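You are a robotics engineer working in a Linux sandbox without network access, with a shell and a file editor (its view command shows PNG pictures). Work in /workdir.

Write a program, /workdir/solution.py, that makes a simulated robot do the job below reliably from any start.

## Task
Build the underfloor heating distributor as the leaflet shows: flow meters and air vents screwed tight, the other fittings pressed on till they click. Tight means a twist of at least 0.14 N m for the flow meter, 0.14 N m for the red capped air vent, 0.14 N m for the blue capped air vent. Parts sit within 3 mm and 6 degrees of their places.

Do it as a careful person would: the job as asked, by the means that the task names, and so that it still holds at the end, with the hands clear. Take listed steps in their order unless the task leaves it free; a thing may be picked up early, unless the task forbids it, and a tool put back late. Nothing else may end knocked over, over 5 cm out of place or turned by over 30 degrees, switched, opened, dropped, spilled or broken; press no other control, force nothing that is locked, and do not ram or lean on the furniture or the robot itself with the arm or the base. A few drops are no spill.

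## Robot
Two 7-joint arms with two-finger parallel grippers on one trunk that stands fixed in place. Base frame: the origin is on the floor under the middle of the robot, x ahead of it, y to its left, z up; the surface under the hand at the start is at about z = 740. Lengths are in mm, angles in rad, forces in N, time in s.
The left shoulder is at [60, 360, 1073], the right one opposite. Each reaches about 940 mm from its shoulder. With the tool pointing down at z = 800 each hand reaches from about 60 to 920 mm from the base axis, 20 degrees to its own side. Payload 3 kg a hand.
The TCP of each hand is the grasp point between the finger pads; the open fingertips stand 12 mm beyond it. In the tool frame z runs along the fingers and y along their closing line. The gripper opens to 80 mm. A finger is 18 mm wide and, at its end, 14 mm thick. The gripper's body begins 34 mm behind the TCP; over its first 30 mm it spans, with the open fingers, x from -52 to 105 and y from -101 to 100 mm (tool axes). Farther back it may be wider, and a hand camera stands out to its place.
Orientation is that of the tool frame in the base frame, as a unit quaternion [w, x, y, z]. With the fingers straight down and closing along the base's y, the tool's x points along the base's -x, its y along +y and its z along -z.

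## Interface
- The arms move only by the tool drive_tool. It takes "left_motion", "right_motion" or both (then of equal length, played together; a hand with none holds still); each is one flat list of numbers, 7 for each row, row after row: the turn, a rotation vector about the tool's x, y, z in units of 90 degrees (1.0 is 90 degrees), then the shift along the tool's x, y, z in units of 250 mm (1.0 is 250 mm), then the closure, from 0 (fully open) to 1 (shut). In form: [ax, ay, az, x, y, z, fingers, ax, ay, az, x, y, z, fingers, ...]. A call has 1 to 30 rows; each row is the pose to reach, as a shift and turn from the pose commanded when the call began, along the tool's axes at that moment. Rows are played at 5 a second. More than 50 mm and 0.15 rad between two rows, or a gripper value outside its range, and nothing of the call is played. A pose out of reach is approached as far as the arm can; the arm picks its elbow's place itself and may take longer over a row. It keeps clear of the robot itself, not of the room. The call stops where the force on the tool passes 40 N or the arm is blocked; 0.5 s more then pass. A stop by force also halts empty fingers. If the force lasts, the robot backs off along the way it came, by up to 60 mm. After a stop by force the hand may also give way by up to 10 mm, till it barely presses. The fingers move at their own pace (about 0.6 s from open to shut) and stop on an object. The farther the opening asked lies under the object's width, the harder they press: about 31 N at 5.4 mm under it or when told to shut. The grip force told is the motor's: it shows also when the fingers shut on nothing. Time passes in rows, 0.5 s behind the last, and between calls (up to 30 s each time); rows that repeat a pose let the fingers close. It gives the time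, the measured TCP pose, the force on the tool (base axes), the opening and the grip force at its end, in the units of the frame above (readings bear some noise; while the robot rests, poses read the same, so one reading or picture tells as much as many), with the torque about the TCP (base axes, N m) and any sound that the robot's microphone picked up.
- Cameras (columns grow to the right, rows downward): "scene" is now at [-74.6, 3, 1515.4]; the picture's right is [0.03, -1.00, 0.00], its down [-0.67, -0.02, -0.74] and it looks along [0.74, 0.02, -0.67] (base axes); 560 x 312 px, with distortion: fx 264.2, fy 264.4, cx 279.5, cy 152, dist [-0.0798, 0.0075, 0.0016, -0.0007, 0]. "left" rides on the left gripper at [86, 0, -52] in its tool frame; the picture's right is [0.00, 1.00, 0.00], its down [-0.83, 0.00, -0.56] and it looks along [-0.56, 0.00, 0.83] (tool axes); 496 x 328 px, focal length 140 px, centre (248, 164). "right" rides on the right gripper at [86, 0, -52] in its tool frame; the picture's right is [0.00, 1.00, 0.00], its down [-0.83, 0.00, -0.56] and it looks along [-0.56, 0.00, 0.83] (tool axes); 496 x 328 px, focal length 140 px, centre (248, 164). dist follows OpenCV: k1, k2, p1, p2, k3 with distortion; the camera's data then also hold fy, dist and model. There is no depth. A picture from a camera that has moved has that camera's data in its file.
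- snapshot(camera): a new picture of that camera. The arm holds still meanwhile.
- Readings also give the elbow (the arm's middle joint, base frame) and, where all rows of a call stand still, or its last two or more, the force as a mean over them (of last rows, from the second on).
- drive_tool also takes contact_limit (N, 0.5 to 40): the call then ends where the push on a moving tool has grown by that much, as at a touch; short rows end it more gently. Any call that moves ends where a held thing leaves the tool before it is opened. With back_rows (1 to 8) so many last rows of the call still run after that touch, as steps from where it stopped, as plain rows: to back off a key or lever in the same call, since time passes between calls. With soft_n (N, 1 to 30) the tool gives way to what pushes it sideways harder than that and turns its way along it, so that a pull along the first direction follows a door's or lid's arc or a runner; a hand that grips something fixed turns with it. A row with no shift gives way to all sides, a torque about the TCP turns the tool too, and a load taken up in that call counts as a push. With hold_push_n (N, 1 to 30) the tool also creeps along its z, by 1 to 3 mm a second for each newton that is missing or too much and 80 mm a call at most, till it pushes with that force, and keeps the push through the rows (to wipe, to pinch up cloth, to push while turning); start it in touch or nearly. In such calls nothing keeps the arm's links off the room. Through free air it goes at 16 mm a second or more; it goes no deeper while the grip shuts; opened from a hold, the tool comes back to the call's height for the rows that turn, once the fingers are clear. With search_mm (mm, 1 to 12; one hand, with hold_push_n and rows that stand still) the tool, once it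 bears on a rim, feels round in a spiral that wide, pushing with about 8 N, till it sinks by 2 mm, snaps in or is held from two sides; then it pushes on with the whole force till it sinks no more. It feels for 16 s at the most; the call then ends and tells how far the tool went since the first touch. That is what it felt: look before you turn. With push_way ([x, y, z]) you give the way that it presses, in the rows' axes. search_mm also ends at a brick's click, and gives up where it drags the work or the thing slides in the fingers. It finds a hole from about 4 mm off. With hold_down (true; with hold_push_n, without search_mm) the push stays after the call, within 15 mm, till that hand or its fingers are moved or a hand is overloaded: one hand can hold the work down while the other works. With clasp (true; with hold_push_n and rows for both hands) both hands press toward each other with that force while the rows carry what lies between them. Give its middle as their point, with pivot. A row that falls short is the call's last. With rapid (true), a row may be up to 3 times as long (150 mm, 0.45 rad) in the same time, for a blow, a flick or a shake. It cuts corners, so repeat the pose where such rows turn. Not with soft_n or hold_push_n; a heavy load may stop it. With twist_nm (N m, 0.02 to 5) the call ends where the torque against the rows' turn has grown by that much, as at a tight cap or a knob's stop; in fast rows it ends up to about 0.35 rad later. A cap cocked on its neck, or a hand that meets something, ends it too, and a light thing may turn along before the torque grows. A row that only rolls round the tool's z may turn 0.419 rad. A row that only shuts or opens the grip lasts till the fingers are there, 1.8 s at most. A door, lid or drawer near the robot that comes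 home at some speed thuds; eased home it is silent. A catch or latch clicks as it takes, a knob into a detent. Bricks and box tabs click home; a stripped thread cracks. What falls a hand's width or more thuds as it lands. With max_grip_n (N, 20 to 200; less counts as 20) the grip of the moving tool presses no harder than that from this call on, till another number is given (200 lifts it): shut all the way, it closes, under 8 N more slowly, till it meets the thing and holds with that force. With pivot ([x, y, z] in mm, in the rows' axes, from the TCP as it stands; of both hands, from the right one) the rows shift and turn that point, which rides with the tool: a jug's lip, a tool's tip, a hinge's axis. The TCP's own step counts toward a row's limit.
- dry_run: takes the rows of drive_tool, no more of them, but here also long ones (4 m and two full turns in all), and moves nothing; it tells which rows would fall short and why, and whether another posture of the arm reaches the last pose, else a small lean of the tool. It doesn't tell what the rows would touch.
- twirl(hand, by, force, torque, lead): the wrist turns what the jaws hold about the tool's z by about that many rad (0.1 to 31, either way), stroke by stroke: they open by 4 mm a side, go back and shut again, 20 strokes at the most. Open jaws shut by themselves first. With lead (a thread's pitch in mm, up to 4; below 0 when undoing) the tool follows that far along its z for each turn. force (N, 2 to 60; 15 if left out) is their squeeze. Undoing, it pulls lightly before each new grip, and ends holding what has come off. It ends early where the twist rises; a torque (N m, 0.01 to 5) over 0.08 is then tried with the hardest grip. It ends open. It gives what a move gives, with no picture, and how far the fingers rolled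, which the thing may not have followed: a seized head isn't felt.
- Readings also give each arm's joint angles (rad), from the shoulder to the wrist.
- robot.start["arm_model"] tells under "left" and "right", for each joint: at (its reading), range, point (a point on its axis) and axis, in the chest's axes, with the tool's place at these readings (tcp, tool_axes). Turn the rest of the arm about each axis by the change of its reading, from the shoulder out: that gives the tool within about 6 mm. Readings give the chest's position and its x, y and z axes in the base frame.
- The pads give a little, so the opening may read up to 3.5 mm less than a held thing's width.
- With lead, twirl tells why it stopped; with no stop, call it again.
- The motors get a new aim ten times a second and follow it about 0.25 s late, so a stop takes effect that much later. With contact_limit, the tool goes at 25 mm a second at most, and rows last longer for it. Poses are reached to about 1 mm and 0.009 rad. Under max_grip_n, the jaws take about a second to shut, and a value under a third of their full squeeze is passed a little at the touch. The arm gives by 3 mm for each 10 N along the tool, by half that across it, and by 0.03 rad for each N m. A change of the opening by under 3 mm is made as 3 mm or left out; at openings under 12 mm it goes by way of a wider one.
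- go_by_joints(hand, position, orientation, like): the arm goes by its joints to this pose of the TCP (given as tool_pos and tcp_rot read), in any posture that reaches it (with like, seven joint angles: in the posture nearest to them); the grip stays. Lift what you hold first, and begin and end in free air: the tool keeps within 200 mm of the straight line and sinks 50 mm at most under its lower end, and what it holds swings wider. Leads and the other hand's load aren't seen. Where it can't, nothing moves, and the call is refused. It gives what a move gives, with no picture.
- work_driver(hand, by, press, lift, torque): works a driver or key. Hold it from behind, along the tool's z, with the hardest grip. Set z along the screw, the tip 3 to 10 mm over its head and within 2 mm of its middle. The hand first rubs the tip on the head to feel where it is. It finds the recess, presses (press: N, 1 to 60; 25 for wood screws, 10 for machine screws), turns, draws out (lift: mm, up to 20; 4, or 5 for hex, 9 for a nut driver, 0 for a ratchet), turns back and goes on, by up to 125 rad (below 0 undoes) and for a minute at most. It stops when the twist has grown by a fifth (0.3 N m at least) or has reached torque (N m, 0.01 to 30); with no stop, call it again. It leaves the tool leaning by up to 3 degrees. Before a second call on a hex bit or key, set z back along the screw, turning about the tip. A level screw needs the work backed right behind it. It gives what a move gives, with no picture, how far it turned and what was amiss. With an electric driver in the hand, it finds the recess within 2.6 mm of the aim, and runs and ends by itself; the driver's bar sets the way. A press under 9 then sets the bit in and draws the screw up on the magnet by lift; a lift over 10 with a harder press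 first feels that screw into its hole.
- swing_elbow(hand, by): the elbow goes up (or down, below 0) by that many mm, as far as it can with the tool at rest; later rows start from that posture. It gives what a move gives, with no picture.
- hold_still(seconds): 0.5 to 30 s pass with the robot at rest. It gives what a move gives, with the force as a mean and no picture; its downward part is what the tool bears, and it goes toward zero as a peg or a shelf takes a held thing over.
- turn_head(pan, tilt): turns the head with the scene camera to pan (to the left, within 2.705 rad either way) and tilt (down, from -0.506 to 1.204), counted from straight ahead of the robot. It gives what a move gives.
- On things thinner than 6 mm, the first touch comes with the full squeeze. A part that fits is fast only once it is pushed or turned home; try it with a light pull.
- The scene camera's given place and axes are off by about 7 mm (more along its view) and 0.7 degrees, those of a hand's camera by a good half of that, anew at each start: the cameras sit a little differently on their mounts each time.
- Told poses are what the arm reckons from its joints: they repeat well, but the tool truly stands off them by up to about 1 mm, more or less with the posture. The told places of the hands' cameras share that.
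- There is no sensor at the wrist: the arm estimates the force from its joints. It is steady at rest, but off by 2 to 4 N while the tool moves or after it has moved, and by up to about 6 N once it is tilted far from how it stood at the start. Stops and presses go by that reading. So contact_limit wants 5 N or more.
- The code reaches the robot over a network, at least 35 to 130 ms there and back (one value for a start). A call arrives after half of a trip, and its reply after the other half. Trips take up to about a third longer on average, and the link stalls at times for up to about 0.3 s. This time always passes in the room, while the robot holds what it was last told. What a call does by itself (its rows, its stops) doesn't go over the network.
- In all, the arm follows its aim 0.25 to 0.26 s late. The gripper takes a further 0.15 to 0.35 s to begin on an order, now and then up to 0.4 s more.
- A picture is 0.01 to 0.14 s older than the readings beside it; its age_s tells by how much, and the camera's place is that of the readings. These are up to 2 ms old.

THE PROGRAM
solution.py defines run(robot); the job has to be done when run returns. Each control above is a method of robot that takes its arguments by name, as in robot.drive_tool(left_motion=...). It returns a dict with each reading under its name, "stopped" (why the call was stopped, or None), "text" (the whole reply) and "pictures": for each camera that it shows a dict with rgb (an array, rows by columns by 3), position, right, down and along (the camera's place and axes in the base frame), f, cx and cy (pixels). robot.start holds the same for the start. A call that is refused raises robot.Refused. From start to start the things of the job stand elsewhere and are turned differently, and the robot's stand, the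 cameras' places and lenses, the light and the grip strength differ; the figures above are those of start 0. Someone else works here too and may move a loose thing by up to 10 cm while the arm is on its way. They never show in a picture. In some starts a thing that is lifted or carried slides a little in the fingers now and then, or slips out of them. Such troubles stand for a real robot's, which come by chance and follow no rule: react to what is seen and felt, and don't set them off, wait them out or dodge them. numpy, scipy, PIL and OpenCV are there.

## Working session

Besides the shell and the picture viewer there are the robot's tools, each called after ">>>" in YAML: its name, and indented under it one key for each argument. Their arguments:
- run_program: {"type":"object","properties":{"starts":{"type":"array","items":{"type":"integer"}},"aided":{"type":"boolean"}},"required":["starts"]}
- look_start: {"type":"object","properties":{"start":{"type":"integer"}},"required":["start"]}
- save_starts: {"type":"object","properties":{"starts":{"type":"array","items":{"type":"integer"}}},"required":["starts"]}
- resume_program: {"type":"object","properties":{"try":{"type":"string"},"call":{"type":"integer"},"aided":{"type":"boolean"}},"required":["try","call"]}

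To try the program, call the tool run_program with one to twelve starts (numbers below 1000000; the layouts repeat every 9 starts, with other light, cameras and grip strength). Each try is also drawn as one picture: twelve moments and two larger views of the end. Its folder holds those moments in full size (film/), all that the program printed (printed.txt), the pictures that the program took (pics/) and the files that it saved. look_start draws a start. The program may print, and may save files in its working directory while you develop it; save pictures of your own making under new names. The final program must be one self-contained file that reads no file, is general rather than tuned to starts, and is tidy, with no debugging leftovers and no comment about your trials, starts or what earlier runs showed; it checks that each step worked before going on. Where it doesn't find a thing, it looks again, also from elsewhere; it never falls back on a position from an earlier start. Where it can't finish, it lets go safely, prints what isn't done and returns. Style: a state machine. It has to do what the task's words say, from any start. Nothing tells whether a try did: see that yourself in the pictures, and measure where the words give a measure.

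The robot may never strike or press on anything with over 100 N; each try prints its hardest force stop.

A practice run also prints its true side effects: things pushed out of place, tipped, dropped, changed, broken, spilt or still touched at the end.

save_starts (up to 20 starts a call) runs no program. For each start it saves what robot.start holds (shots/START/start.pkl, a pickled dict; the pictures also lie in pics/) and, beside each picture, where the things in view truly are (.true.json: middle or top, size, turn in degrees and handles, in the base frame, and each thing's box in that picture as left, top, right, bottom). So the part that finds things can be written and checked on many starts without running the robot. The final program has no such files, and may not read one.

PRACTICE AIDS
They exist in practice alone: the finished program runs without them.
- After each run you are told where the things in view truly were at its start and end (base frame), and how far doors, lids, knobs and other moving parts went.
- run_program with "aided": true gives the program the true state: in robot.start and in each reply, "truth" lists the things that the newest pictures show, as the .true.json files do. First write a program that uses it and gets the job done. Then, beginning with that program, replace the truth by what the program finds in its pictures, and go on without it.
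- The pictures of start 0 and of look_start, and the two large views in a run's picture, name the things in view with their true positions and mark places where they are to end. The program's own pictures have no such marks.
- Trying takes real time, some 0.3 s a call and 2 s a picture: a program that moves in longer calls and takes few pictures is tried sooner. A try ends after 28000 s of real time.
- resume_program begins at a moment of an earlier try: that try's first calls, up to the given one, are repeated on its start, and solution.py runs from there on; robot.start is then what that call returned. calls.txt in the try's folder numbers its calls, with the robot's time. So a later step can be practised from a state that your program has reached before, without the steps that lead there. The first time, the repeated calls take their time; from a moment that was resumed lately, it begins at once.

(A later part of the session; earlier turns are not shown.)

```bash
cd /workdir/dev; cat src/40_plan.py
```

```text
# ---------------------------------------------------------------- planning grips and routes

PAD = 3.5                               # from the TCP to the pads' middle, along the fingers
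SPIN_STEP = 15
SPINS = np.arange(-180, 180, SPIN_STEP)
SPARE = 14.0                            # how much wider than a part the fingers open to take it
BAR_OPENING, BAR_GRIP, ROCKING = 62.0, 25.0, 12.0


def box_points(low, high, step):
    axes = [np.linspace(a, b, int(np.ceil((b - a) / step)) + 1) for a, b in zip(low, high)]
    points = np.stack(np.meshgrid(*axes), -1).reshape(-1, 3)
    return points[((points == low) | (points == high)).any(1)]


@lru_cache
def gripper_points(opening):
    """Points on the fingers, body, plug, camera and wrist, in the tool's frame."""
    finger = box_points((-9, 0, -34), (9, 14, 12), 4.7)
    finger[:, 1] = opening / 2 + finger[:, 1] * (1 + ramp(finger[:, 2], 0, -26) * 12 / 14)
    return np.float32(np.vstack([
        finger, finger * [1, -1, 1],
        box_points((-20, -102, -50), (20, 102, -34), 9), box_points((-31, -102, -90), (31, 102, -50), 16),
        box_points((-52, -16, -81), (-20, 16, -44), 9), box_points((20, -13, -70), (108, 13, -42), 9),
        *(drum(55, (z, z - 40), GREY, sides=16).corners for z in (-120, -200))]))


def shoulder(side):
    return vec(60, 360 * SIGN[side], 1073)


def strain(side, pos, rot, table):
    """How awkward poses are for an arm: 0 if handy, infinite if out of its reach."""
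    ahead = rot[..., 2]
    arm = pos - 207 * ahead - shoulder(side)
    along = np.sum(arm * ahead, -1, keepdims=True)
    wrist = arm - 88 * unit(arm - along * ahead)
    stretch = np.linalg.norm(wrist, axis=-1)
    yaw = SIGN[side] * heading(rot)
    outward = yaw - SIGN[side] * np.degrees(np.arctan2(arm[..., 1], arm[..., 0]))
    possible = (stretch < 716) & (outward < 124) & (yaw > -166) & (wrist[..., 2] + shoulder(side)[2] > table + 100)
    cost = np.interp(stretch, (670, 705, 716), (0, 1.4, 3)) + np.interp(abs(outward), (45, 100, 124), (0, 0.5, 3))
    return np.where(possible, cost + ramp(-SIGN[side] * pos[..., 1], 80, 220), np.inf)


def ease(world, terrain, side, poses, opening):
    """How good each of an array of tool poses is: its room in mm, less its strain; -inf if it is impossible."""
    pos, rot = np.float32(poses.pos).reshape(-1, 3), np.float32(poses.rot).reshape(-1, 3, 3)
    strains, room = strain(side, pos, rot, world.table), np.full(len(pos), -np.inf)
    hopeful, cloud = np.flatnonzero(np.isfinite(strains)), gripper_points(opening)
    for margin, points in ((0, cloud[::9]), (1.5, cloud), (3, cloud), (5, cloud)):
        points = pos[hopeful, None] + points @ rot[hopeful].transpose(0, 2, 1)
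        free = (points[..., 2] > world.table + 1 + margin / 3) & (points[..., 0] < world.board.pos[0] + WALL - margin)
        hopeful = hopeful[free.all(1) & (terrain.shortfall(points, margin) <= 0)]
        room[hopeful] = margin or -np.inf
    return (room - strains).reshape(poses.pos.shape[:-1])


def grip(spin, lean, point, shy=0.0):
    """The tool's pose in a part's frame, with the pads' middle at a point or a little short of it."""
    rot = tool(spin, lean)
    return Pose(point - (PAD + shy) * rot[:, 2], rot)


def combined(frames, grips):
    """The tool's poses for each grip on each frame, as one pose of arrays."""
    (places, rots), (offsets, turns) = ((np.array([p.pos for p in poses]), np.array([p.rot for p in poses]))
                                        for poses in (frames, grips))
    return Pose(places + np.einsum("sij,gj->gsi", rots, offsets), np.einsum("sij,gjk->gsik", rots, turns))


def alike(pose, kind):
    """The frames in which a part looks the same."""
    level = 0 if stands(pose) else np.degrees(np.arctan2(pose.rot[2, 1], pose.rot[2, 0]))
    return [Pose(pose.pos, pose.rot @ turn("z", spin)) for spin in (SPINS + level if kind.round else (0, 180))]


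@dataclass
class Move:
    """One part's way in one hand, to its slot or to a free spot on the table."""
    side: str
    part: Thing
    grip: Pose              # the tool in the part's frame, as it closes
    place: Pose             # the tool where it lets go
    width: float
    rough: bool = False     # whether the part may turn as the fingers close
    slot: Slot = None
    score: float = 0.0
    stroke: tuple = (0, 0)  # where a stroke of screwing begins and ends, as spins from the place

    @property
    def pick(self):
        return self.part @ self.grip


def release_opening(part, width):
    return width + (6.5 if part.name == "clamp" else 9.0)


class Takings:
    """Those of some grips with which a hand can take a part where it is."""

    def __init__(self, world, side, part, width, grips, rough=False):
        self.world, self.side, self.part, self.width, self.rough = world, side, part, width, rough
        picks = combined(alike(part, kind_of(part)), grips)
        scores = ease(world, world.terrain(), side, picks, width + SPARE)
        scores -= 0.03 * np.degrees(np.arccos(np.clip(-picks.rot[..., 2, 2], -1, 1)))
        scores -= np.linspace(0, 0.3, len(grips))[:, None]
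        usable = np.flatnonzero(np.isfinite(scores).any(1))
        self.grips, self.scores = [grips[g] for g in usable], scores[usable]
        self.picks = Pose(picks.pos[usable], picks.rot[usable])

    def moves(self, frames, slot=None, promise=0.0):
        """The best moves into these frames; a promise tells what each frame is worth."""
        if not self.grips:
            return []
        world, part, picks, places = self.world, self.part, self.picks, combined(frames, self.grips)
        worth = ease(world, world.terrain(part), self.side, places, release_opening(part, self.width)) + promise
        back = ahead = np.zeros(worth.shape)
        if slot and kind_of(part).screwed:          # the strokes need room to both sides
            back, ahead = (np.cumprod([np.roll(worth, way * k, 1) > 0.5 for k in range(1, 5)], 0).sum(0)
                           for way in (-1, 1))
            worth = np.where((ahead >= 2) & (back + ahead >= 3), worth + 0.6 * (back + ahead - 8), -np.inf)
        moves = []
        for g in np.flatnonzero(np.isfinite(worth).any(1)):
            scores = self.scores[g, :, None] + worth[g]
            scores -= 0.008 * abs(heading(picks.rot[g])[:, None] - heading(places.rot[g]))
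            for i, j in zip(*np.unravel_index(np.argsort(-scores, None)[:6], scores.shape)):
                if np.isfinite(scores[i, j]):
                    moves.append(Move(self.side, part, part.inverse() @ Pose(picks.pos[g, i], picks.rot[g, i]),
                                      Pose(places.pos[g, j], places.rot[g, j]), self.width, self.rough, slot,
                                      scores[i, j], (SPIN_STEP * back[g, j], -SPIN_STEP * ahead[g, j])))
        return moves


def upright_grips(kind):
    return [grip(0, lean, height * UP) for height in kind.heights[:2] for lean in range(-30, 31, 5)]


def fitting_moves(world, slot, part):
    """The moves that take a standing part straight to a slot."""
    kind = kind_of(part)
    moves = [move for side in SIGN
             for move in Takings(world, side, part, kind.width, upright_grips(kind)).moves(alike(slot.seat, kind), slot)]
    for move in moves:
        move.score -= apart(part.pos, slot.seat.pos) / 100
    return moves


def fitters(world, slot):
    """The hands that can work at a slot."""
    kind = kind_of(slot)
    places = combined(alike(slot.seat, kind), [grip(0, lean, kind.heights[0] * UP) for lean in (0, 10, 20)])
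    return [side for side in SIGN if np.isfinite(strain(side, places.pos, places.rot, world.table)).any()]


def free_spots(world, part):
    """Places in front of the board from which a part can go on to its slot, nearest first."""
    slot = min((slot for slot in world.slots if slot.name == part.name and not slot.filled),
               key=lambda slot: apart(slot.seat.pos, part.pos))
    others = [other for other in world.loose if other is not part]
    spots = [world.board.place(vec(x, y, 0)) for x in (-175, -215, -255) for y in range(-480, 481, 30)]
    spots = [spot for spot in spots
             if (apart(spot, part.pos) > 50 or not stands(part))
             and all(apart(spot, other.middle) > other.shape.radius + (55 if stands(other) else 110) for other in others)
             and any(strain(side, spot + 20 * UP, DOWN, world.table) < 0.5 for side in fitters(world, slot))]
    chosen = []
    for spot in sorted(spots, key=lambda spot: apart(spot, part.middle) + 0.3 * apart(spot, slot.seat.pos)):
        if all(apart(spot, other) > 55 for other in chosen):
            chosen.append(spot)
    return chosen[:5]


def lying_at(part, spot, tilt, across):
    """The frames of a part that touches the table at a spot, tilted about the grip's closing line."""
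    frames = []
    for yaw in SPINS:
        rot = turn("ZYZ", [yaw, tilt, -across])
        lowest = (part.shape.corners @ rot[2]).min()
        frames.append(Pose(spot - flat(rot @ part.shape.middle) - lowest * UP, rot))
    return frames


@lru_cache
def side_grips(kind, across):
    """Grips on the sides of a fallen part, with which it can be raised."""
    return [grip(spin, lean, height * UP, shy) for shy in (0, 5) for height in kind.heights
            for spin in (across, across + 180) for lean in range(-180, 180, 5)]


def rough_grips(part, tilt, across):
    """Grips from all round on a part, with which it can only be moved."""
    frame, ends = lying_at(part, 0 * UP, tilt, across)[0], np.ptp(part.shape.corners, axis=0)
    points = frame.place(part.shape.middle + np.outer((0, -0.3, 0.3), ends * (ends == ends.max())))
    return [frame.inverse() @ grip(spin, lean, flat(point) + max(point[2], 11 + abs(lean) / 12) * UP)
            for point in points for spin in SPINS for lean in (0, -15, 15, 30, 45)]


def prospects(world, part, spot, tilt, across, width):
    """For each yaw of a part that lies at a spot: how well it could be raised further."""
    kind, terrain = kind_of(part), world.terrain(part)
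    grips, lower = side_grips(kind, across), max(rest for rest in kind.rests if rest < tilt - 50)
    picks, places = (combined(lying_at(part, spot, angle, across), grips) for angle in (tilt, lower + kind.topple))
    return np.max([ease(world, terrain, side, picks, width + SPARE)
                   + ease(world, terrain, side, places, width + SPARE).max(1, keepdims=True) for side in SIGN], (0, 1))


def aside_moves(world, part):
    """Sets of moves that take a part to a free spot and leave it as upright as they can, best set first."""
    kind, spots, lies = kind_of(part), free_spots(world, part), nearest_rest(part)
    across, width = 0, kind.width
    if not kind.round and abs(part.rot[2, 1]) > 0.3:        # on its side, a clamp is raised by its ends
        across, width = 90, np.ptp(part.shape.corners[:, 0])

    def sets(takings, rest, tilt):
        for spot in spots if any(taking.grips for taking in takings) else ():
            promise = prospects(world, part, spot, rest, across, width) if rest else 0.0
            frames = lying_at(part, spot, tilt, across)
            yield [move for taking in takings for move in taking.moves(frames, None, promise)]

    grips = upright_grips(kind) if stands(part) else side_grips(kind, across)
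    square = [Takings(world, side, part, width, grips) for side in SIGN]
    for rest in kind.rests:
        for tilt in rest + kind.topple * np.arange(3):
            if tilt == lies or tilt < lies - 30:
                yield from sets(square, rest, tilt)
    grips = rough_grips(part, lies, across)
    for span in (66, 48, 30):
        yield from sets([Takings(world, side, part, span, grips, True) for side in SIGN], lies, lies)


def hemmed_in(world, part):
    """Whether a part could be taken if there were no other loose parts around it."""
    bare = copy(world)
    bare.loose = [other for other in world.loose if other is part or other.name in BARS]
    return any(aside_moves(bare, part))


def bar_moves(world, slot, bar):
    """The moves that take a bar from its rest to its seat, each with the loose parts that are in its way.

    The rest is so far off that the tool has to reach it rolled back; the bar rolls with it as the grip shuts."""
    side = "left" if bar.pos[1] > world.board.pos[1] else "right"
    axis = vec(0, BAR_GRIP, BAR_TOP / 2)
    options = []
    for lean in (-10, -16, -22):
        level = grip(90 * SIGN[side], lean, axis)
        for roll in range(24, 43, 2):
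            rolled = level.turned(turn("y", -roll), axis).shifted(vec(-3, 0, 0))
            move = Move(side, bar, rolled, slot.seat @ level, BAR_TOP, slot=slot)
            poses = (move.pick, rocked(move.pick, ROCKING), move.place)
            strains = sum(strain(side, pose.pos, pose.rot, world.table) for pose in poses)
            if np.isfinite(strains):
                swept = [poses[0], *(backed(poses[1], way) for way in (0, 20, 40, 60))]
                points = np.vstack([*(pose.place(gripper_points(BAR_OPENING)) for pose in swept),
                                    slot.seat.place(bar.shape.frame)])
                blockers = [part for part in world.loose
                            if part.name not in BARS and Terrain([part]).shortfall(points, 5) > 0]
                move.score = -10 * len(blockers) - roll / 4 - strains / 2
                options.append((move, blockers))
    return sorted(options, key=lambda option: -option[0].score)


def rocked(pose, angle):
    """The tool turned about the closing line through the pads' middle."""
    return pose.turned(about(-angle * pose.rot[:, 1]), pose.place(PAD * UP))


def backed(pose, way):
    return pose.shifted(-way * pose.rot[:, 2])


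def shut_in(world):
    """The loose parts that could not be taken any more once the distributor has grown around them."""
    built = [world.board, *world.rests, *(slot.part for slot in world.slots)]
    parts = []
    for part in world.loose:
        if part.name not in BARS and stands(part):
            kind = kind_of(part)
            step = min(k for k, slot in enumerate(world.slots[::-1]) if slot.name == part.name)
            terrain = Terrain([part, *built[:len(built) - step - 1]])
            picks = combined(alike(part, kind), upright_grips(kind))
            if max(ease(world, terrain, side, picks, kind.width + SPARE).max() for side in SIGN) < 1.6:
                parts.append(part)
    return parts


def waypoint(pose):
    """A tool's pose as x, y, z, its yaw, and its tilt about the base's x and y."""
    tilt = swing(-UP, pose.rot[:, 2])
    return np.r_[pose.pos, heading(tilt.T @ pose.rot), Rotation.from_matrix(tilt).as_rotvec(degrees=True)[:2]]


def posed(row):
    return Pose(row[:3], about(flat(row[4:])) @ tool(row[3]))


def stepped(poses, pace):
    """The rows of a motion through some poses."""
    waypoints = np.array([waypoint(pose) for pose in poses])
    steps = np.diff(waypoints, axis=0)
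    costs = np.max([np.linalg.norm(steps[:, :3], axis=1) / pace, -steps[:, 2] / 15,
                    np.hypot(abs(steps[:, 3]), np.linalg.norm(steps[:, 4:], axis=1)) / 6.5], 0)
    total = np.r_[0, np.cumsum(costs + 1e-6)]
    marks = np.linspace(0, total[-1], int(np.ceil(total[-1])) + 1)[1:]
    return [posed(row) for row in np.transpose([np.interp(marks, total, column) for column in waypoints.T])]


def detour(board, start, goal):
    """The corners of a way round the distributor, for what falls in between its bars is beyond the fingers' reach."""
    (x, y, _), (goal_x, goal_y, _) = board.inverse().place(np.array([start, goal]))
    front, flank = -150, 260 if y > 20 else -215
    inward = goal_x > front and -215 < goal_y < 260
    corners = [(front, goal_y)] if inward else []
    if x > front and (inward or goal_y / flank < 1):
        corners = [(front, flank if y / flank > 1 else y), *corners]
        if inward and abs(flank - goal_y) < goal_x - front:
            corners = [(goal_x, flank)]
    return [board.place(flat(corner)) for corner in corners]


def route(terrain, start, goal, cloud, floor, pace, margin, corners=()):
    """A way up, across and down toward a goal, as low as the floor and the margin over the things allow."""
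    ends = np.array([waypoint(start), waypoint(goal)])
    track = np.array([start.pos, *corners, goal.pos])[:, :2]
    marks = np.r_[0, np.cumsum(np.linalg.norm(np.diff(track, axis=0), axis=1) + 1e-9)]
    rows = np.linspace(*ends, 120)
    rows[:, :2] = np.transpose([np.interp(np.linspace(0, marks[-1], len(rows)), marks, column) for column in track.T])
    line = [posed(row) for row in rows]
    points = np.array([pose.at_height(0).place(cloud) for pose in line])
    needed = np.maximum(terrain.shortfall(points, margin), floor - points[..., 2].min(1))
    needed[[0, -1]] = np.maximum(needed[[0, -1]], ends[:, 2])
    ridge = np.minimum(np.maximum.accumulate(needed), np.maximum.accumulate(needed[::-1])[::-1])
    run = np.linspace(0, marks[-1] + np.linalg.norm(ends[1, 3:] - ends[0, 3:]), len(line))
    line = [pose.at_height(z) for pose, z in zip(line, (ridge - abs(run - run[:, None])).max(1))]
    rise = stepped([start, line[0]], pace)
    return rise + rise[-1:] + stepped(line, pace) + stepped([line[-1], goal.at_height(needed[-1])], pace)
```

```bash
cd /workdir/dev; cat src/50_hand.py
```

```text
# ---------------------------------------------------------------- the hands

CRUISE, LOW = 72.0, 10.0        # least height over the table of an empty gripper, and of a carried part
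MARGIN = 17                     # kept from all things on the way


class Hand:
    def __init__(self, robot, side):
        self.robot, self.side = robot, side
        self.mount, self.tint = np.zeros(6), None               # of its camera
        self.asked, self.clicked = 80.0, False                  # the opening; whether a part was heard to go home
        self.part, self.hold, self.width = None, None, 0.0      # what it holds, and that thing's pose in the tool
        self.read(robot.start)

    def read(self, reply):
        w, *xyz = reply[f"{self.side}_tcp_rot"]
        self.pose = Pose(vec(*reply[f"{self.side}_tool_pos"]), Rotation.from_quat([*xyz, w]).as_matrix())
        self.opening = reply[f"{self.side}_opening"]
        self.stopped, self.text = reply.get("stopped") or "", reply["text"]
        self.clicked = "snap" in self.text or self.clicked and "pop" not in self.text

    def rows(self, poses, openings):
        rows = []
        for pose, opening in zip(poses, openings):
            step = self.pose.inverse() @ pose
            rows += [*Rotation.from_matrix(step.rot).as_rotvec(degrees=True) / 90, *step.pos / 250, 1 - opening / 80]
        return {f"{self.side}_motion": [float(value) for value in rows]}

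    def play(self, poses, openings=None, **options):
        """Moves through poses; tells whether it got to their end without a stop."""
        openings = np.broadcast_to(self.asked if openings is None else openings, len(poses))
        for first in range(0, len(poses), 30):
            part = slice(first, first + 30)
            self.asked = openings[part][-1]
            self.read(self.robot.drive_tool(**self.rows(poses[part], openings[part]), **options))
            if self.part:
                self.part.put(self.pose @ self.hold)
                if self.lost_hold():
                    raise Trouble(f"the {self.part.name} slipped out of the fingers")
            if self.stopped:
                return False
        return True

    def reach(self, poses, openings=None, **options):
        """Like play, for motions that are of no use where the arm falls short of their end."""
        ended = self.play(poses, openings, **options)
        if ended and "out of reach" in self.text:
            if np.linalg.norm(self.pose.pos - poses[-1].pos) > 4 or between(self.pose.rot, poses[-1].rot) > 3:
                raise Trouble(f"the {self.side} arm falls short")
        return ended

    def lost_hold(self):
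        return self.opening < self.width - 6 or "left the tool" in self.stopped

    def can_reach(self, poses):
        try:
            return "short by" not in self.robot.dry_run(**self.rows(poses, [self.asked] * len(poses)))["text"]
        except self.robot.Refused:
            return False

    def jaws(self, opening, **options):
        self.play([self.pose] * 2, opening, **options)

    def let_go(self, opening):
        self.part = None
        self.jaws(opening)

    def travel(self, world, goal, opening=None):
        """Goes over all things toward a goal, and stops at the safe height above it."""
        opening = self.asked if opening is None else opening
        if self.part:
            cloud = np.vstack([gripper_points(self.width), self.hold.place(self.part.shape.frame)])
            margin, corners = MARGIN, detour(world.board, self.pose.pos, goal.pos)
            if self.part.name in BARS:
                margin, corners = 2 * MARGIN, ()
            poses = route(world.terrain(self.part), self.pose, goal, cloud, world.table + LOW, 28, margin, corners)
        else:
            cloud = gripper_points(max(opening, self.asked))
            poses = route(world.terrain(), self.pose, goal, cloud, world.table + CRUISE, 42, MARGIN)
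        rising = [apart(pose.pos, self.pose.pos) < 0.01 and pose is not poses[-1] for pose in poses]
        if not self.reach(poses, np.where(np.cumprod(rising), self.asked, opening)):
            raise Trouble(f"the {self.side} hand was stopped on its way")

    def feel(self, goal, limit=8.0, slow=0.0, way=UP):
        """Lines up with a goal and goes to it against a way, for the last mm slowly; tells whether it touched."""
        distance = max((self.pose.pos - goal.pos) @ way, 0.0)
        slow = min(slow, distance)
        above, near = goal.shifted(distance * way), goal.shifted(slow * way)
        poses = stepped([self.pose, above], 10) + [above] + stepped([above, near], 15) + stepped([near, goal], 2)
        return not self.reach(poses, contact_limit=limit)

    def look(self):
        picture = self.robot.snapshot(camera=self.side)["pictures"][self.side]
        fingers = [Thing("finger", self.pose @ Pose(vec(0, way * self.opening / 2, 0), np.diag([way, way, 1.0])))
                   for way in (1, -1)]
        return View(picture, self.mount, self.tint, fingers)

    def look_twice(self, world, goal, opening=None):
        """Views from beside a goal and from over it, which together tell heights."""
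        across = unit(flat(goal.rot[:, 1]))
        across *= np.sign(across @ (shoulder(self.side) - goal.pos))
        views = []
        for pose in (goal.shifted(45 * across), goal):
            self.travel(world, pose, opening)
            views.append(self.look())
        return views
```

```bash
cd /workdir/dev; cat src/60_machine.py
```

```text
# ---------------------------------------------------------------- the state machine

# Poses of the left hand, mirrored for the right: x, y, height over the table, yaw, lean and roll.
SURVEY_POSES = ((560, 260, 160, 0, 0, 0), (760, 130, 190, 0, 10, 0), (760, 400, 180, 0, 10, 0),
                (720, 330, 160, 70, 0, 0), (720, 260, 160, -80, 0, 0), (560, 200, 140, -70, -20, 0),
                (520, 180, 120, 0, -25, 0), (520, 280, 130, 0, 0, 25), (520, 160, 130, 0, 0, -25),
                (560, 220, 120, 60, 15, 0))
PARKED = (450, 480, 210, 0, 0, 0)
TABLE = 740.0                   # about; the cameras measure it
PITCH, TURNS = 2.0, 3.0         # of the threads
TWIST = 0.22                    # N m; a stroke that meets this much has found its part tight
SLOT_TRIES, ALL_TRIES = 30, 80  # setbacks and moves aside that one slot and the whole job may take

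State = Enum("State", "SURVEY PLAN AIM PICK CARRY LAY INSERT PRESS SCREW RELEASE CHECK REGRIP FIND RECOVER END")


class Hopeless(Exception):
    """The job cannot be finished."""


def aligned(place, hold, seat, kind):
    """The tool's pose near a planned one that puts a held part squarely into its seat."""
    rot = swing((place @ hold).rot[:, 2], seat.rot[:, 2]) @ place.rot
    if not kind.round:
        rot = turn("z", wrap(seat.yaw - (Pose(place.pos, rot) @ hold).yaw, 180)) @ rot
    return Pose(seat.pos - rot @ hold.pos, rot)


def pecks(kind):
    """Shifts and turns with which to try a seat again."""
    if kind is KINDS["bar"]:
        return [(vec(x, y, 0), yaw) for y in (0, 1.8, -1.8)
                for x, yaw in ((0, 0), (1.3, 0), (-1.3, 0), (0, 0.8), (0, -0.8))]
    return [(turn("z", angle) @ vec(radius, 0, 0), 0) for radius, count in ((0, 1), (1.4, 6), (2.8, 10))
            for angle in np.arange(count) * 360 / count]


class Builder:
    """Each state is the method of its name, and gives the next state."""

    def __init__(self, robot):
        self.robot, self.world = robot, World(TABLE)
        self.hands = {side: Hand(robot, side) for side in SIGN}
        self.hand = None            # the one at work; the other is parked
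        self.move = self.seat = self.taken = None
        self.home = False           # whether the part at work has clicked, or is tight
        self.turned = 0.0           # how far it has been screwed in
        self.pecks, self.failed, self.slot_tries, self.all_tries = [], [], 0, 0

    def run(self, state=State.SURVEY):
        try:
            while state is not State.END:
                state = self.step(state)
        except Hopeless as reason:
            print(f"Giving up: {reason}.")
        self.withdraw()
        undone = [slot.name for slot in self.world.slots if not slot.filled] if self.world.board else ["everything"]
        print(f"Not fitted: {', '.join(undone)}." if undone else "The distributor is built.")

    def step(self, state):
        try:
            return getattr(self, state.name.lower())()
        except (Trouble, self.robot.Refused) as trouble:
            print(f"{state.name}: {trouble}")
            self.failed += [self.move] if self.move else []
            self.spend_try()
            return State.RECOVER

    def spend_try(self):
        self.slot_tries, self.all_tries = self.slot_tries + 1, self.all_tries + 1
        if self.slot_tries > SLOT_TRIES or self.all_tries > ALL_TRIES:
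            raise Hopeless("too many tries have failed")

    def withdraw(self):
        for hand in self.hands.values():
            try:
                if hand.part:
                    self.free_hand()
                self.park(hand)
            except (Trouble, self.robot.Refused) as trouble:
                print(f"Withdrawing: {trouble}")

    def stance(self, hand, values):
        x, y, height, yaw, lean, roll = values
        sign = SIGN[hand.side]
        return Pose(vec(x, sign * y, self.world.table + height), tool(sign * yaw, lean, sign * roll))

    def take(self, side):
        """Makes one hand the working one."""
        for hand in self.hands.values():
            if hand.side != side:
                self.park(hand)
        self.hand = self.hands[side]
        return self.hand

    def park(self, hand):
        goal = self.stance(hand, PARKED)
        if apart(hand.pose.pos, goal.pos) > 20:
            hand.travel(self.world, goal, 80)

    def look_round(self, side, stances):
        hand, views = self.take(side), []
        for values in stances:
            hand.travel(self.world, self.stance(hand, values), 80)
            views.append(hand.look())
        return views

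    # ---- looking

    def survey(self):
        world, views = self.world, {side: self.look_round(side, SURVEY_POSES) for side in SIGN}
        world.table = float(np.mean([TABLE] + [calibrate(views[side], TABLE, rough=True)[1] for side in SIGN]))
        for side, hand in self.hands.items():
            hand.mount, _ = calibrate(views[side], world.table, rough=False)
            hand.tint = colour_cast(views[side], world.table)
            for view in views[side]:
                view.tint = hand.tint
        world.find_board(views["left"] + views["right"])
        world.find_missing(views["left"] + views["right"])
        return State.PLAN

    def find(self):
        """Looks for missing parts near where they last were, and then all over the table."""
        world = self.world
        x, y, _ = world.missing[0].middle
        side = "left" if y > world.board.pos[1] else "right"
        x, y = np.clip(x, 540, 800), np.clip(SIGN[side] * y, 20, 480)
        views = self.look_round(side, ((x - 20, y + 110, 170, -55, 5, 0), (x - 70, y, 170, 0, 5, 0),
                                       (x - 30, max(y - 110, 30), 170, 45, 0, 0)))
        for side in (side, *(other for other in SIGN if other != side), None):
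            world.review(views)
            world.find_missing(views)
            if not world.missing:
                return State.PLAN
            if side:
                views += self.look_round(side, SURVEY_POSES[:6])
        raise Hopeless(f"the {world.missing[0].name} is nowhere to be seen")

    # ---- choosing

    def plan(self):
        world = self.world
        if world.missing:
            self.spend_try()
            return State.FIND
        slot = next((slot for slot in world.slots if not slot.filled), None)
        if slot is None:
            return State.END
        parts = sorted((part for part in world.loose if part.name == slot.name),
                       key=lambda part: (not stands(part), apart(part.pos, slot.seat.pos)))
        urgent = [part for part in world.loose if not stands(part) and part.name not in BARS]
        urgent += [part for part in shut_in(world) if part.name != slot.name]
        self.move = self.clearing_move(urgent) if urgent else None
        self.move = self.move or (self.bar_move(slot, parts[0]) if slot.name in BARS else self.part_move(slot, parts))
        if self.move is None:
            raise Hopeless(f"no way to take the {slot.name} to its place")
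        if self.move.slot:
            return State.AIM
        self.spend_try()
        return State.PICK

    def bar_move(self, slot, bar):
        """Takes a bar to its seat, or first a part out of its way."""
        if not stands(bar):
            return None
        for move, blockers in bar_moves(self.world, slot, bar):
            move = self.clearing_move(blockers) if blockers else self.best([move])
            if move:
                return move
        return None

    def part_move(self, slot, parts):
        """Takes a part to a slot; failing that to a better spot; failing that, makes room around it."""
        slots = [other for other in self.world.slots if other.name == "clamp" == slot.name and not other.filled]
        moves = [move for slot in slots or [slot] for part in parts if stands(part)
                 for move in fitting_moves(self.world, slot, part)]
        return self.best(moves) or self.clearing_move(parts)

    def clearing_move(self, parts):
        """Sets one of these parts aside, or else a neighbour that hems it in."""
        def aside(candidates):
            return next(filter(None, (self.best(moves) for part in candidates for moves in aside_moves(world, part))), None)

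        def neighbours():
            for part in filter(lambda part: hemmed_in(world, part), parts):
                others = (other for other in world.loose if other not in parts and other.name not in BARS)
                yield from sorted((other for other in others if apart(other.middle, part.middle) < 140),
                                  key=lambda other: apart(other.middle, part.middle))

        world = self.world
        return aside(parts) or aside(neighbours())

    def best(self, moves):
        """The best of these moves that the arm itself agrees to."""
        def blame(move):
            return sum(move.side == other.side and move.part is other.part
                       and between(move.pick.rot, other.pick.rot) < 25 for other in self.failed)

        for move in sorted(moves, key=lambda move: 2 * blame(move) - move.score)[:12]:
            hand, high = self.take(move.side), self.world.table + 170
            over_pick, over_place = move.pick.at_height(high), move.place.at_height(high)
            corners = [hand.pose, over_pick, move.pick, over_pick, over_place, move.place]
            poses = []
            for start, goal in zip(corners, corners[1:]):
                poses += [posed((waypoint(start) + waypoint(goal)) / 2), goal]
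            poses += [move.place.turned(turn("z", spin), move.slot.seat.pos) for spin in move.stroke if spin]
            if hand.can_reach(poses):
                return move
        return None

    # ---- taking and carrying

    def aim(self):
        """Measures the seat with the empty hand, held as it will be when it brings the part."""
        slot = self.move.slot
        views = self.hand.look_twice(self.world, self.move.place, 60)
        near = None if slot.name in BARS else (slot.seat.pos, 40)
        fit = settle(slot.base, views, SLIDE, self.world.things, near)
        if fit.share < 0.3 or fit.points < 10:
            raise Trouble(f"the seat of the {slot.name} is not to be seen")
        self.seat = fit.pose @ slot.offset
        return State.PICK

    def pick(self):
        world, hand, move, part = self.world, self.hand, self.move, self.move.part
        is_bar = part.name in BARS
        opening = BAR_OPENING if is_bar else move.width + SPARE
        if stands(part):
            hand.travel(world, backed(rocked(move.pick, ROCKING), 70) if is_bar else move.pick, opening)
            views = [hand.look()]
        else:
            views = hand.look_twice(world, move.pick, opening)
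        world.review(views)
        if world.missing:
            return State.PLAN
        if is_bar:
            goal = rocked(move.pick, ROCKING)
            touched = hand.feel(goal, way=-goal.rot[:, 2])
        elif ease(world, world.terrain(), hand.side, move.pick, opening) == -np.inf:
            self.spend_try()
            return State.PLAN
        else:
            touched = hand.feel(move.pick)
        if touched:
            raise Trouble(f"the fingers met something on their way to the {part.name}")
        views.append(hand.look())
        fit = world.refit(part, views[-1:], 200)
        if fit.share < 0.15 or apart(fit.pose.middle, part.middle) > 3.5:
            world.lose(part)
            raise Trouble(f"the {part.name} has been moved")
        if is_bar:
            part.put(fit.pose)
            self.grip_bar()
        else:
            self.grip_part(views)
        self.taken, self.home, hand.clicked = hand.pose, False, False
        return State.CARRY

    def grip_part(self, views):
        hand, move, part = self.hand, self.move, self.move.part
        seen = self.world.refit(part, views, 200).pose
        hand.jaws(0, max_grip_n=200)
        if hand.opening < 8 or not move.rough and abs(hand.opening - move.width + 0.7) > 2.5:
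            hand.jaws(move.width + SPARE)
            raise Trouble(f"the fingers did not close squarely on the {part.name}")
        hold = hand.pose.inverse() @ seen       # the pads then square the part up and centre it
        middle = (hold @ move.grip).place(PAD * UP)
        hold = hold.turned(swing((hold @ move.grip).rot[:, 1], vec(0, 1, 0)), middle).shifted(vec(0, -middle[1], 0))
        hand.part, hand.hold, hand.width = part, hold, hand.opening if move.rough else move.width

    def grip_bar(self):
        """Shuts on a bar's edges and rocks the tool till the bar has rolled flat between the pads."""
        hand, move = self.hand, self.move
        hand.jaws(0, max_grip_n=200)
        for _ in range(5):
            pick = move.pick.shifted(hand.pose.place(PAD * UP) - move.pick.place(PAD * UP))
            hand.play([rocked(pick, angle * ROCKING) for angle in (0.5, 0, 0.5, 1, 0.5, 0)])
            if hand.opening < move.width + 1:
                break
        if abs(hand.opening - move.width) > 1.5:
            hand.play([hand.pose] * 8, np.linspace(hand.opening, BAR_OPENING, 8))
            raise Trouble(f"the {move.part.name} does not lie flat between the pads")
        held = hand.pose @ move.place.inverse() @ move.slot.seat        # it now stands on one edge on its rest
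        axis = self.world.table + REST_HEIGHT + BAR_TOP / 2 * (abs(held.rot[2, 0]) + held.rot[2, 2]) - 1
        held = held.shifted(hand.pose.rot[:, 2] * (axis - held.place(BAR_TOP / 2 * UP)[2]) / hand.pose.rot[2, 2])
        hand.part, hand.hold, hand.width = move.part, hand.pose.inverse() @ held, move.width
        hand.play(stepped([hand.pose, Pose(hand.pose.pos + vec(-3, 0, 3), move.pick.rot)], 5))

    def target(self):
        """The tool's pose with the held part in its seat."""
        return aligned(self.move.place, self.hand.hold, self.seat, kind_of(self.move.part))

    def carry(self):
        if self.move.slot is None:
            self.hand.travel(self.world, self.move.place)
            return State.LAY
        self.hand.travel(self.world, self.target())
        if self.move.part.name in BARS:
            self.measure_bar()
        self.pecks = pecks(kind_of(self.move.part))
        return State.INSERT

    def measure_bar(self):
        """Looks how the bar lies between the pads."""
        hand, bar = self.hand, self.hand.part
        view, (x, y, z) = hand.look(), hand.pose.rot.T
        ways_off = [np.r_[x, 0, 0, 0], np.r_[z, 0, 0, 0], np.r_[0, 0, 0, y], np.r_[0, 0, 0, 0.3 * UP]]
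        others = [thing for thing in self.world.things if thing is not bar]

        def settled(pose, reaches):
            return settle(Thing(bar.name, pose), [view], ways_off, others, (hand.pose.pos, 200), reaches)

        shifts = (0 * z, -7 * z, 7 * z, 14 * z, 9 * x, -9 * x)
        fit = max((settled(bar.shifted(shift), (6, 4, 2.5)) for shift in shifts), key=lambda fit: fit.share)
        fit = settled(fit.pose, (4, 2.5, 2.5, 1.5, 1.5))
        if fit.share < 0.35:
            raise Trouble(f"the {bar.name} is not to be made out between the fingers")
        hand.hold = hand.pose.inverse() @ fit.pose
        bar.put(fit.pose)

    def lay(self):
        self.put_down(self.move.place)
        self.hand.travel(self.world, self.hand.pose)
        self.world.review([self.hand.look()])
        return State.PLAN

    def put_down(self, place):
        """Lowers the held part till it stands, and lets go."""
        hand, part = self.hand, self.hand.part
        hand.feel(place.shifted(-1.5 * UP), slow=8)
        hand.let_go(hand.width + SPARE)
        part.put(toppled(part, self.world.table + (REST_HEIGHT - OUTLETS if part.name in BARS else 0)))

    # ---- fitting

    def rise(self):
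        """How high the held part's foot stands over its seat."""
        return self.hand.pose.pos[2] - self.target().pos[2]

    def at_seat(self):
        return self.move.slot is not None and apart(self.move.part.pos, self.seat.pos) < 10

    def lift_off(self):
        """Raises the held part off its seat, so gently that nothing is torn out; tells whether it came free."""
        hand, start, part = self.hand, self.hand.pose, self.move.part
        way = max(kind_of(part).rim + 3 - self.rise(), 2.5)
        if part.name in BARS:
            return hand.play(stepped([start, start.shifted(way * UP)], 5))
        ended = hand.play(stepped([start, start.shifted(way * UP)], 1.2), contact_limit=8)
        return ended or hand.pose.pos[2] > start.pos[2] + 2.5

    def insert(self):
        """Lowers the part onto its seat; where it stands on a rim, the next try is a little to the side."""
        hand, part, kind = self.hand, self.move.part, kind_of(self.move.part)
        fasten = State.RELEASE if part.name in BARS else State.SCREW if kind.screwed else State.PRESS
        if self.rise() < kind.rim + 3 and not self.lift_off():
            return fasten
        if not self.pecks:
            raise Trouble(f"the {part.name} does not go into its place")
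        (shift, yaw), self.turned = self.pecks.pop(0), 0.0
        goal = self.target().turned(turn("z", yaw), self.seat.pos).shifted(shift)
        touched = hand.feel(goal.shifted(-6 * UP), slow=kind.rim + 10)
        if hand.clicked or touched and -3 < self.rise() < kind.entered:
            self.home = part.name in BARS
            return fasten
        if not 0 < self.rise() < kind.rim + 2.5:
            if part.name not in BARS:
                raise Trouble(f"the {part.name} does not sit in the fingers as it was taken")
            self.spend_try()
            self.lift_off()
            self.measure_bar()
        return State.INSERT

    def press(self):
        """Presses the part till it clicks; if it does not, it is rocked about its foot in case it has jammed."""
        hand, start = self.hand, self.hand.pose
        for force, angle in ((28, 0), (34, 0), (32, 5), (32, -5)):
            if not hand.clicked:
                goal = start.turned(about(angle * unit(flat(start.rot[:, 1]))), self.seat.pos)
                hand.feel(goal.shifted(-26 * UP), force, slow=26)
        self.home = hand.clicked
        if not self.home and self.lift_off():
            raise Trouble(f"the {self.move.part.name} does not click")
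        return State.RELEASE

    def screw(self):
        """Turns the part stroke by stroke, till three strokes in a row end at the twist of a tight one."""
        hand, part, (first, last) = self.hand, self.move.part, self.move.stroke
        wide, axis, entry = release_opening(part, hand.width), part.pos, hand.pose
        depth = np.clip(self.rise(), 0, PITCH * TURNS)

        def arc(start, angle, sink=0.0):
            return [start.turned(turn("z", share * angle), axis).shifted(-share * sink * UP)
                    for share in np.linspace(0, 1, int(abs(angle) / 7) + 2)[1:]]

        stalls, spin, turned = 0, 0.0, 0.0
        while True:
            start, sink = hand.pose, (1.2 if turned < 60 else 0) + PITCH * (spin - last) / 360
            due = self.turned + spin - last > (TURNS - 0.1) * 360
            free = hand.play(arc(start, last - spin, sink), twist_nm=TWIST if due else 2 * TWIST)
            stalls = 0 if free else stalls + 1
            reached = spin + wrap(hand.pose.yaw - start.yaw)
            turned, self.turned = (angle + max(spin - reached, 10) for angle in (turned, self.turned))
            if stalls == 3 or turned > (TURNS + 2) * 360:
                self.home = True
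                return State.RELEASE
            level = entry.shifted(-min(PITCH * turned / 360, depth) * UP)
            back = arc(level.turned(turn("z", reached), axis), first - reached)
            hand.part = None
            hand.play([hand.pose] + back, wide)
            hand.play(back[-1:] * 3, [wide, 0, 0], max_grip_n=200)
            hand.part, spin = part, first

    def release(self):
        hand, part = self.hand, self.move.part
        hand.let_go(hand.width + 18 if part.name in BARS else release_opening(part, hand.width))
        part.put(Pose(self.seat.pos, part.rot if part.name == "clamp" else self.seat.rot))
        hand.travel(self.world, hand.pose)
        return State.CHECK

    def check(self):
        """Looks whether the part sits where it should; in doubt, also from elsewhere."""
        world, hand, slot, part = self.world, self.hand, self.move.slot, self.move.part
        ways_off = LIFT + ([1] if part.name in BARS else [])
        fit = settle(part, [hand.look()], ways_off, world.things)
        if fit.share < 0.35 or abs(fit.pose.pos[2] - part.pos[2]) > 2:
            views = hand.look_twice(world, self.move.place)
            fit = max((settle(Thing(part.name, part.shifted(rise * UP)), views, ways_off, world.fixtures)
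                       for rise in (0, 5, kind_of(part).rim)), key=lambda fit: fit.share)
        if fit.share < 0.3:
            world.lose(part)
            raise Trouble(f"the {part.name} is not in its place")
        if fit.pose.pos[2] > self.seat.pos[2] + 3 or not self.home:
            print(f"The {part.name} is not home yet.")
            self.spend_try()
            part.put(fit.pose)
            return State.REGRIP
        world.loose.remove(part)
        slot.part.put(slot.seat.shifted(flat(fit.pose.pos - self.seat.pos)))
        slot.filled, self.slot_tries, self.failed = True, 0, []
        return State.PLAN

    def regrip(self):
        """Takes hold again of a part that stands on its seat without being home."""
        hand, part = self.hand, self.move.part
        hand.feel(self.target().shifted(part.pos - self.seat.pos))
        hand.jaws(0, max_grip_n=200)
        hand.part, self.pecks = part, pecks(kind_of(part))
        return State.INSERT

    # ---- setbacks

    def free_hand(self):
        """Puts the held part back where it was taken from; tells whether it was left on its seat instead."""
        hand = self.hand
        if self.at_seat() and (hand.lost_hold() or not self.lift_off()):
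            self.release()
            return True
        if hand.lost_hold():
            self.world.lose(hand.part)
            hand.let_go(hand.width + SPARE)
        else:
            hand.travel(self.world, self.taken)
            self.put_down(self.taken)
        return False

    def recover(self):
        """Frees the working hand and looks what has changed."""
        world, hand = self.world, self.hand
        if world.board is None:
            return State.SURVEY
        if hand.part and self.free_hand():
            return State.CHECK
        hand.travel(world, hand.pose)
        if not world.missing:
            world.review([hand.look()])
        return State.PLAN


def run(robot):
    Builder(robot).run()
```

```bash
cd /workdir/dev; cat debug.py; cat h1.py; cat pk.py lg.py; ls runs 2>/dev/null | tail -5; ls /workdir /workdir/runs | tail -40
```

```text
# ======== development only
import pickle, traceback, time as _time
np.set_printoptions(precision=1, suppress=True, linewidth=200)
class D:
    n = 0; t = 0.0; state = ''; calls = 0; log = open('log.txt', 'w'); truth = []; b = None; events = []
def L(*a):
    print('%7.1f c%d %-8s' % (D.t, D.calls, D.state), *a, file=D.log, flush=True)
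def tool_angles(rot):
    import warnings; warnings.simplefilter('ignore'); return Rotation.from_matrix(rot @ DOWN).as_euler("ZYX", degrees=True) * [1, -1, 1]
def P_(p): return '%s%s' % (p.pos.round(1), tool_angles(p.rot).round(1))
def T_(t): return '%s %s tilt %.1f yaw %.1f' % (getattr(t, 'name', ''), t.pos.round(1), t.tilt, t.yaw)
def pack(w):
    f = lambda t: (t.name, t.pos, t.rot)
    return dict(table=w.table, board=w.board and f(w.board), rests=[f(t) for t in w.rests], loose=[f(t) for t in w.loose],
                missing=[f(t) for t in w.missing], slots=[(s.filled, f(s.part)) for s in w.slots])
def unpack(d):
    g = lambda t: Thing(t[0], Pose(t[1], t[2])); w = World(d['table'])
    if d['board']:
        w.board = g(d['board']); w.slots = leaflet(w.board)
        w.rests, w.loose, w.missing = ([g(t) for t in d[k]] for k in ('rests', 'loose', 'missing'))
        for s, (filled, t) in zip(w.slots, d['slots']): s.filled = filled; s.part.put(g(t))
    return w
class Stop(BaseException): pass
D.began = _time.time(); D.most_calls, D.most_time = 1400, 3600
class Spy:
    def __init__(s, r): s.r = r; s.start = r.start; s.Refused = r.Refused; D.t = r.start['time']
    def __getattr__(s, name):
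        def call(**kw):
            if D.calls > D.most_calls or _time.time() - D.began > D.most_time: raise Stop()
            D.calls += 1; x = getattr(s.r, name)(**kw); D.t = x.get('time', D.t)
            notes = [l.split('; the commanded')[0][:150] for l in x['text'].split('\n') if 'heard' in l or 'stopped' in l or 'out of reach' in l or 'short' in l]
            if name == 'drive_tool':
                h = 'left' if 'left_motion' in kw else 'right'; q = x[h + '_tcp_rot']
                L('   drive', h[0], len(kw[h + '_motion']) // 7, {k: v for k, v in kw.items() if 'motion' not in k} or '', vec(*x[h + '_tool_pos']),
                  tool_angles(Rotation.from_quat([*q[1:], q[0]]).as_matrix()), 'o', x[h + '_opening'], 'F', x[h + '_wrist_force'], 'Tz', x[h + '_ft_torque'][2],
                  [n.replace('; the commanded pose is now the measured one', '') for n in notes] or '')
                D.last = x
            elif name == 'snapshot':
                D.n += 1; h = kw['camera']; b = D.b; a = b.hands[h]; D.truth = x.get('truth', [])
                pic = dict(x['pictures'][h]); pic['rgb'] = cv2.imencode('.png', pic['rgb'])[1]
                pickle.dump(dict(picture=pic, side=h, pose=(a.pose.pos, a.pose.rot), opening=a.opening, mount=a.mount, tint=a.tint, truth=D.truth, world=pack(b.world),
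                                 part=b.move and (b.move.part.name, b.move.part.pos, b.move.part.rot)), open('%03d_%s.pk' % (D.n, D.state.lower()), 'wb'))
                near = [t for t in D.truth if b.move and b.move.part.name.split()[-1] in t['name'] and apart(t['centre'], b.move.part.middle) < 60]
                L('   look', D.n, *['%s %s z%s tilt %s yaw %s' % (t['name'][:14], t['centre'][:2], t['foot_top_z'][0], t['tilt'], t['yaw']) for t in near])
            else: L('  ', name, x['text'][:600].replace('\n', ' | '))
            return x
        return call
_settle = settle
def settle(thing, views, ways_off, *a, **k):
    fit = _settle(thing, views, ways_off, *a, **k); m = D.b and D.b.move
    if fit.points and (D.state in ('AIM', 'CHECK', 'INSERT', 'CARRY', 'FIND', 'REGRIP') or m and thing is m.part or fit.share < 0.45 and fit.points > 15 and D.state != 'SURVEY'):
        L('      fit', T_(fit.pose), 'moved', (fit.pose.pos - thing.pos).round(1), 'n', fit.points, 'share %.2f' % fit.share, len(views))
    return fit
_step = Builder.step
def step(self, state):
    D.b = self; D.state = state.name
    if state is State.PLAN:
        pickle.dump(dict(world=pack(self.world), mounts={h: a.mount for h, a in self.hands.items()}, tints={h: a.tint for h, a in self.hands.items()}, asked={h: a.asked for h, a in self.hands.items()},
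                         side=self.hand and self.hand.side), open('plan_%04d.pk' % D.calls, 'wb'))
    t0 = _time.process_time(); nxt = _step(self, state); m = self.move
    if state is State.PLAN and nxt in (State.AIM, State.PICK):
        L('MOVE', m.side, T_(m.part), 'pick', P_(m.pick), 'place', P_(m.place), 'slot' if m.slot else 'ASIDE', 'score %.1f' % m.score, 'joints', getattr(D, 'last', {}).get(m.side + '_joint angles'))
    if state is State.INSERT and self.hand.part: L('rise %.1f' % self.rise(), 'off', (self.hand.pose.pos - self.target().pos)[:2], 'tries', len(self.pecks))
    if state in (State.PRESS, State.SCREW) and self.hand.part: L('rise %.1f' % self.rise())
    if state is State.PICK and self.hand.part: L('hold', self.hand.hold.pos, 'planned', m.grip.inverse().pos)
    if nxt is State.RECOVER: L('TROUBLE')
    L('->', nxt.name, 'cpu %.1f' % (_time.process_time() - t0))
    return nxt
Builder.step = step
RESUME = None
def run(robot):
    b = Builder(Spy(robot)); D.b = b; t0 = _time.time()
    try:
        if RESUME:
            d = pickle.loads(RESUME); b.world = unpack(d['world']); b.hand = b.hands.get(d['side'])
            for h, a in b.hands.items(): a.mount = d['mounts'][h]; a.tint = d['tints'][h]; a.asked = d['asked'][h]
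            b.run(State.PLAN)
        else: b.run()
    except Stop:
        print('STOPPED BY CAP in', D.state)
    except Exception:
        print(traceback.format_exc()[-900:])
    print('robot %.0f s, real %.0f s, %d calls, %d pictures' % (D.t, _time.time() - t0, D.calls, D.n))

# ======== drop harness (development only)
class Hn: todo = None; drop = False; part = None; c0 = 0; rng = None; results = []; steps = []
_plan, _carry, _find = Builder.plan, Builder.carry, Builder.find
def truth_of(part):
    near = [t for t in D.truth if part.name.split()[-1] in t['name'] and apart(t['centre'], part.middle) < 25]
    return ['%s tilt %s' % (t['centre'], t['tilt']) for t in near]
def close(self, verdict):
    if Hn.part:
        line = '%s %s %s calls %d truth %s' % (verdict, Hn.part.name, Hn.steps, D.calls - Hn.c0, truth_of(Hn.part)); L('RESULT', line); Hn.part = None
        Hn.results.append(verdict)
def plan(self):
    w = self.world
    if Hn.todo is None:
        Hn.rng = np.random.default_rng(int(abs(self.hands['left'].mount[0]) * 1e4))
        Hn.todo = [w.loose[i] for i in Hn.rng.permutation(len(w.loose)) if w.loose[i].name not in BARS]
    urgent = [p for p in w.loose if not stands(p)]
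    if w.missing or urgent:
        if self.slot_tries < 12:
            if w.missing: return _plan(self)
            self.move = self.clearing_move(urgent)
            if self.move:
                self.slot_tries += 1; m = self.move; Hn.steps.append('%s%s%d>%d' % ('' if m.part is Hn.part else '*', 'R' if m.rough else '', m.part.tilt, (m.place @ m.grip.inverse()).tilt)); return State.PICK
        close(self, 'FAIL')
        for p in urgent: w.loose.remove(p); w.rests.append(p)
        w.missing.clear()
    close(self, 'ok')
    self.slot_tries = self.all_tries = 0; self.failed = []
    while Hn.todo and D.calls < 620:
        part = Hn.todo.pop()
        self.move = part in w.loose and self.clearing_move([part])
        if self.move and self.move.part is part:
            Hn.drop, Hn.part, Hn.c0, Hn.steps = True, part, D.calls, []; return State.PICK
    print('harness', Hn.results); self.move = None
    return State.END
def carry(self):
    if not Hn.drop: return _carry(self)
    Hn.drop = False; h = self.hand; part = h.part
    share = Hn.rng.uniform(0.3, 1); over = h.pose.shifted(share * flat(self.move.place.pos - h.pose.pos))
    over = over.at_height(self.world.table + 125); h.travel(self.world, over)
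    for lean in Hn.rng.permutation([50, 70, 95, -50, -70, -95] if part.name != 'clamp' and 'therm' not in part.name and 'wheel' not in part.name else [70, 95, 110, -70, -95, -110]).tolist() + [30]:
        goal = Pose(over.pos, tool(float(heading(over.rot)), lean)); goal = goal.at_height(self.world.table + (125 if lean < 0 else 100))
        if ease(self.world, self.world.terrain(part), h.side, Pose(goal.pos[None], goal.rot[None]), 60)[0] > -9 and h.can_reach(stepped([h.pose, goal], 30)): break
    h.play(stepped([h.pose, goal], 30)); L('DROP', part.name, 'lean', lean, T_(part)); h.part = None; h.jaws(75); h.play(stepped([h.pose, over], 30))
    self.world.lose(part); self.move = None
    return State.PLAN
def find(self):
    lost = list(self.world.missing); Hn.steps.append('F')
    try: return _find(self)
    except Hopeless: self.slot_tries = 12; return State.PLAN
    finally:
        for p in lost: L('FOUND' if p in self.world.loose else 'NOTFOUND', T_(p), 'middle', p.middle, 'truth', truth_of(p))
Builder.plan, Builder.carry, Builder.find = plan, carry, find
exec(open('/workdir/dev/load.py').read())
def unpack(d):
    g = lambda t: Thing(t[0], Pose(t[1], t[2])); w = World(d['table'])
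    if d['board']:
        w.board = g(d['board']); w.slots = leaflet(w.board)
        w.rests, w.loose, w.missing = ([g(t) for t in d[k]] for k in ('rests', 'loose', 'missing'))
        for s, (filled, t) in zip(w.slots, d['slots']): s.filled = filled; s.part.put(g(t))
    return w
def tints(run):
    fn='/workdir/runs/%s/tints.pk'%run
    if not os.path.exists(fn):
        vs=[pk(run,n,False) for n in range(1,21)]
        pickle.dump({h:colour_cast([v for v in vs if v.hand==h],740.) for h in SIGN},open(fn,'wb'))
    return pickle.load(open(fn,'rb'))
def pk(run,n,tinted=True):
    f=glob.glob('/workdir/runs/%s/%03d_*.pk'%(run,n))[0]; d=pickle.load(open(f,'rb')); p=dict(d['picture']); p['rgb']=cv2.imdecode(p['rgb'],1)
    m=d['mount']
    if not m.any():
        for g in sorted(glob.glob('/workdir/runs/%s/plan_*.pk'%run))[:1]: m=pickle.load(open(g,'rb'))['mounts'][d['side']]
    v=View(p,m,(d['tint'] if d.get('tint') is not None else tints(run)[d['side']]) if tinted else None,[]); v.tp,v.tR=d['pose']; v.opening=d['opening']; dress(v); v.world=unpack(d['world']); v.table=v.world.table; v.truth=d['truth']; v.hand=d['side']; v.name=f
    v.part=d['part'] and Thing(d['part'][0],Pose(*d['part'][1:])); return v
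def T_(t): return '%s %s tilt %.1f yaw %.1f' % (getattr(t, 'name', ''), t.pos.round(1), t.tilt, t.yaw)
def around(v,p,r):
    c,d=v.project(p); s=r*v.focal/d; return np.int32([c[0]-s,c[1]-s,c[0]+s,c[1]+s])
import sys,re
# lg.py run from_line to_line [drop-regex]
L=open('/workdir/runs/%s/log.txt'%sys.argv[1]).read().split('\n'); a,b=int(sys.argv[2]),int(sys.argv[3]); drop=sys.argv[4] if len(sys.argv)>4 else 'XXXX'
prev=None; out=[]
for l in L[a-1:b]:
    if '->' in l or 'every row is in' in l or re.search(drop,l): continue
    l=re.sub(r"stopped in row (\d+) \(\w+ hand\): the ",r"@\1 ",l); l=l.replace('force on the tool changed by as much as was asked','touch').replace('torque grew by the amount asked','twist').replace("'contact_limit': ",'cl').replace("'max_grip_n': ",'g').replace("'twist_nm': ",'tw')
    l=re.sub(r' +',' ',l); l=re.sub(r'^ ?[\d.]+ ','',l); l=l.replace('[ ','[').replace(' ]',']')
    if ' fit ' in l and out and ' fit ' in out[-1] and l.split()[1] in('INSERT','CARRY') and out[-1].split()[1]==l.split()[1]: out[-1]=l[:200]; continue
    out.append(l[:200])
print('\n'.join(out))
022_start4
022_start5
022_start6
022_start7
022_start8
022_start9
023_start0
024_start10
024_start8
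024_start9
025_start0
026_start0
026_start1
026_start2
026_start3
026_start4
027_start11
027_start12
027_start13
027_start14
027_start15
027_start16
027_start17
027_start18
027_start19
028_start20
028_start21
028_start22
028_start23
028_start24
028_start25
028_start26
028_start27
028_start28
029_start0
029_start1
029_start2
029_start28
029_start3
029_start4
```

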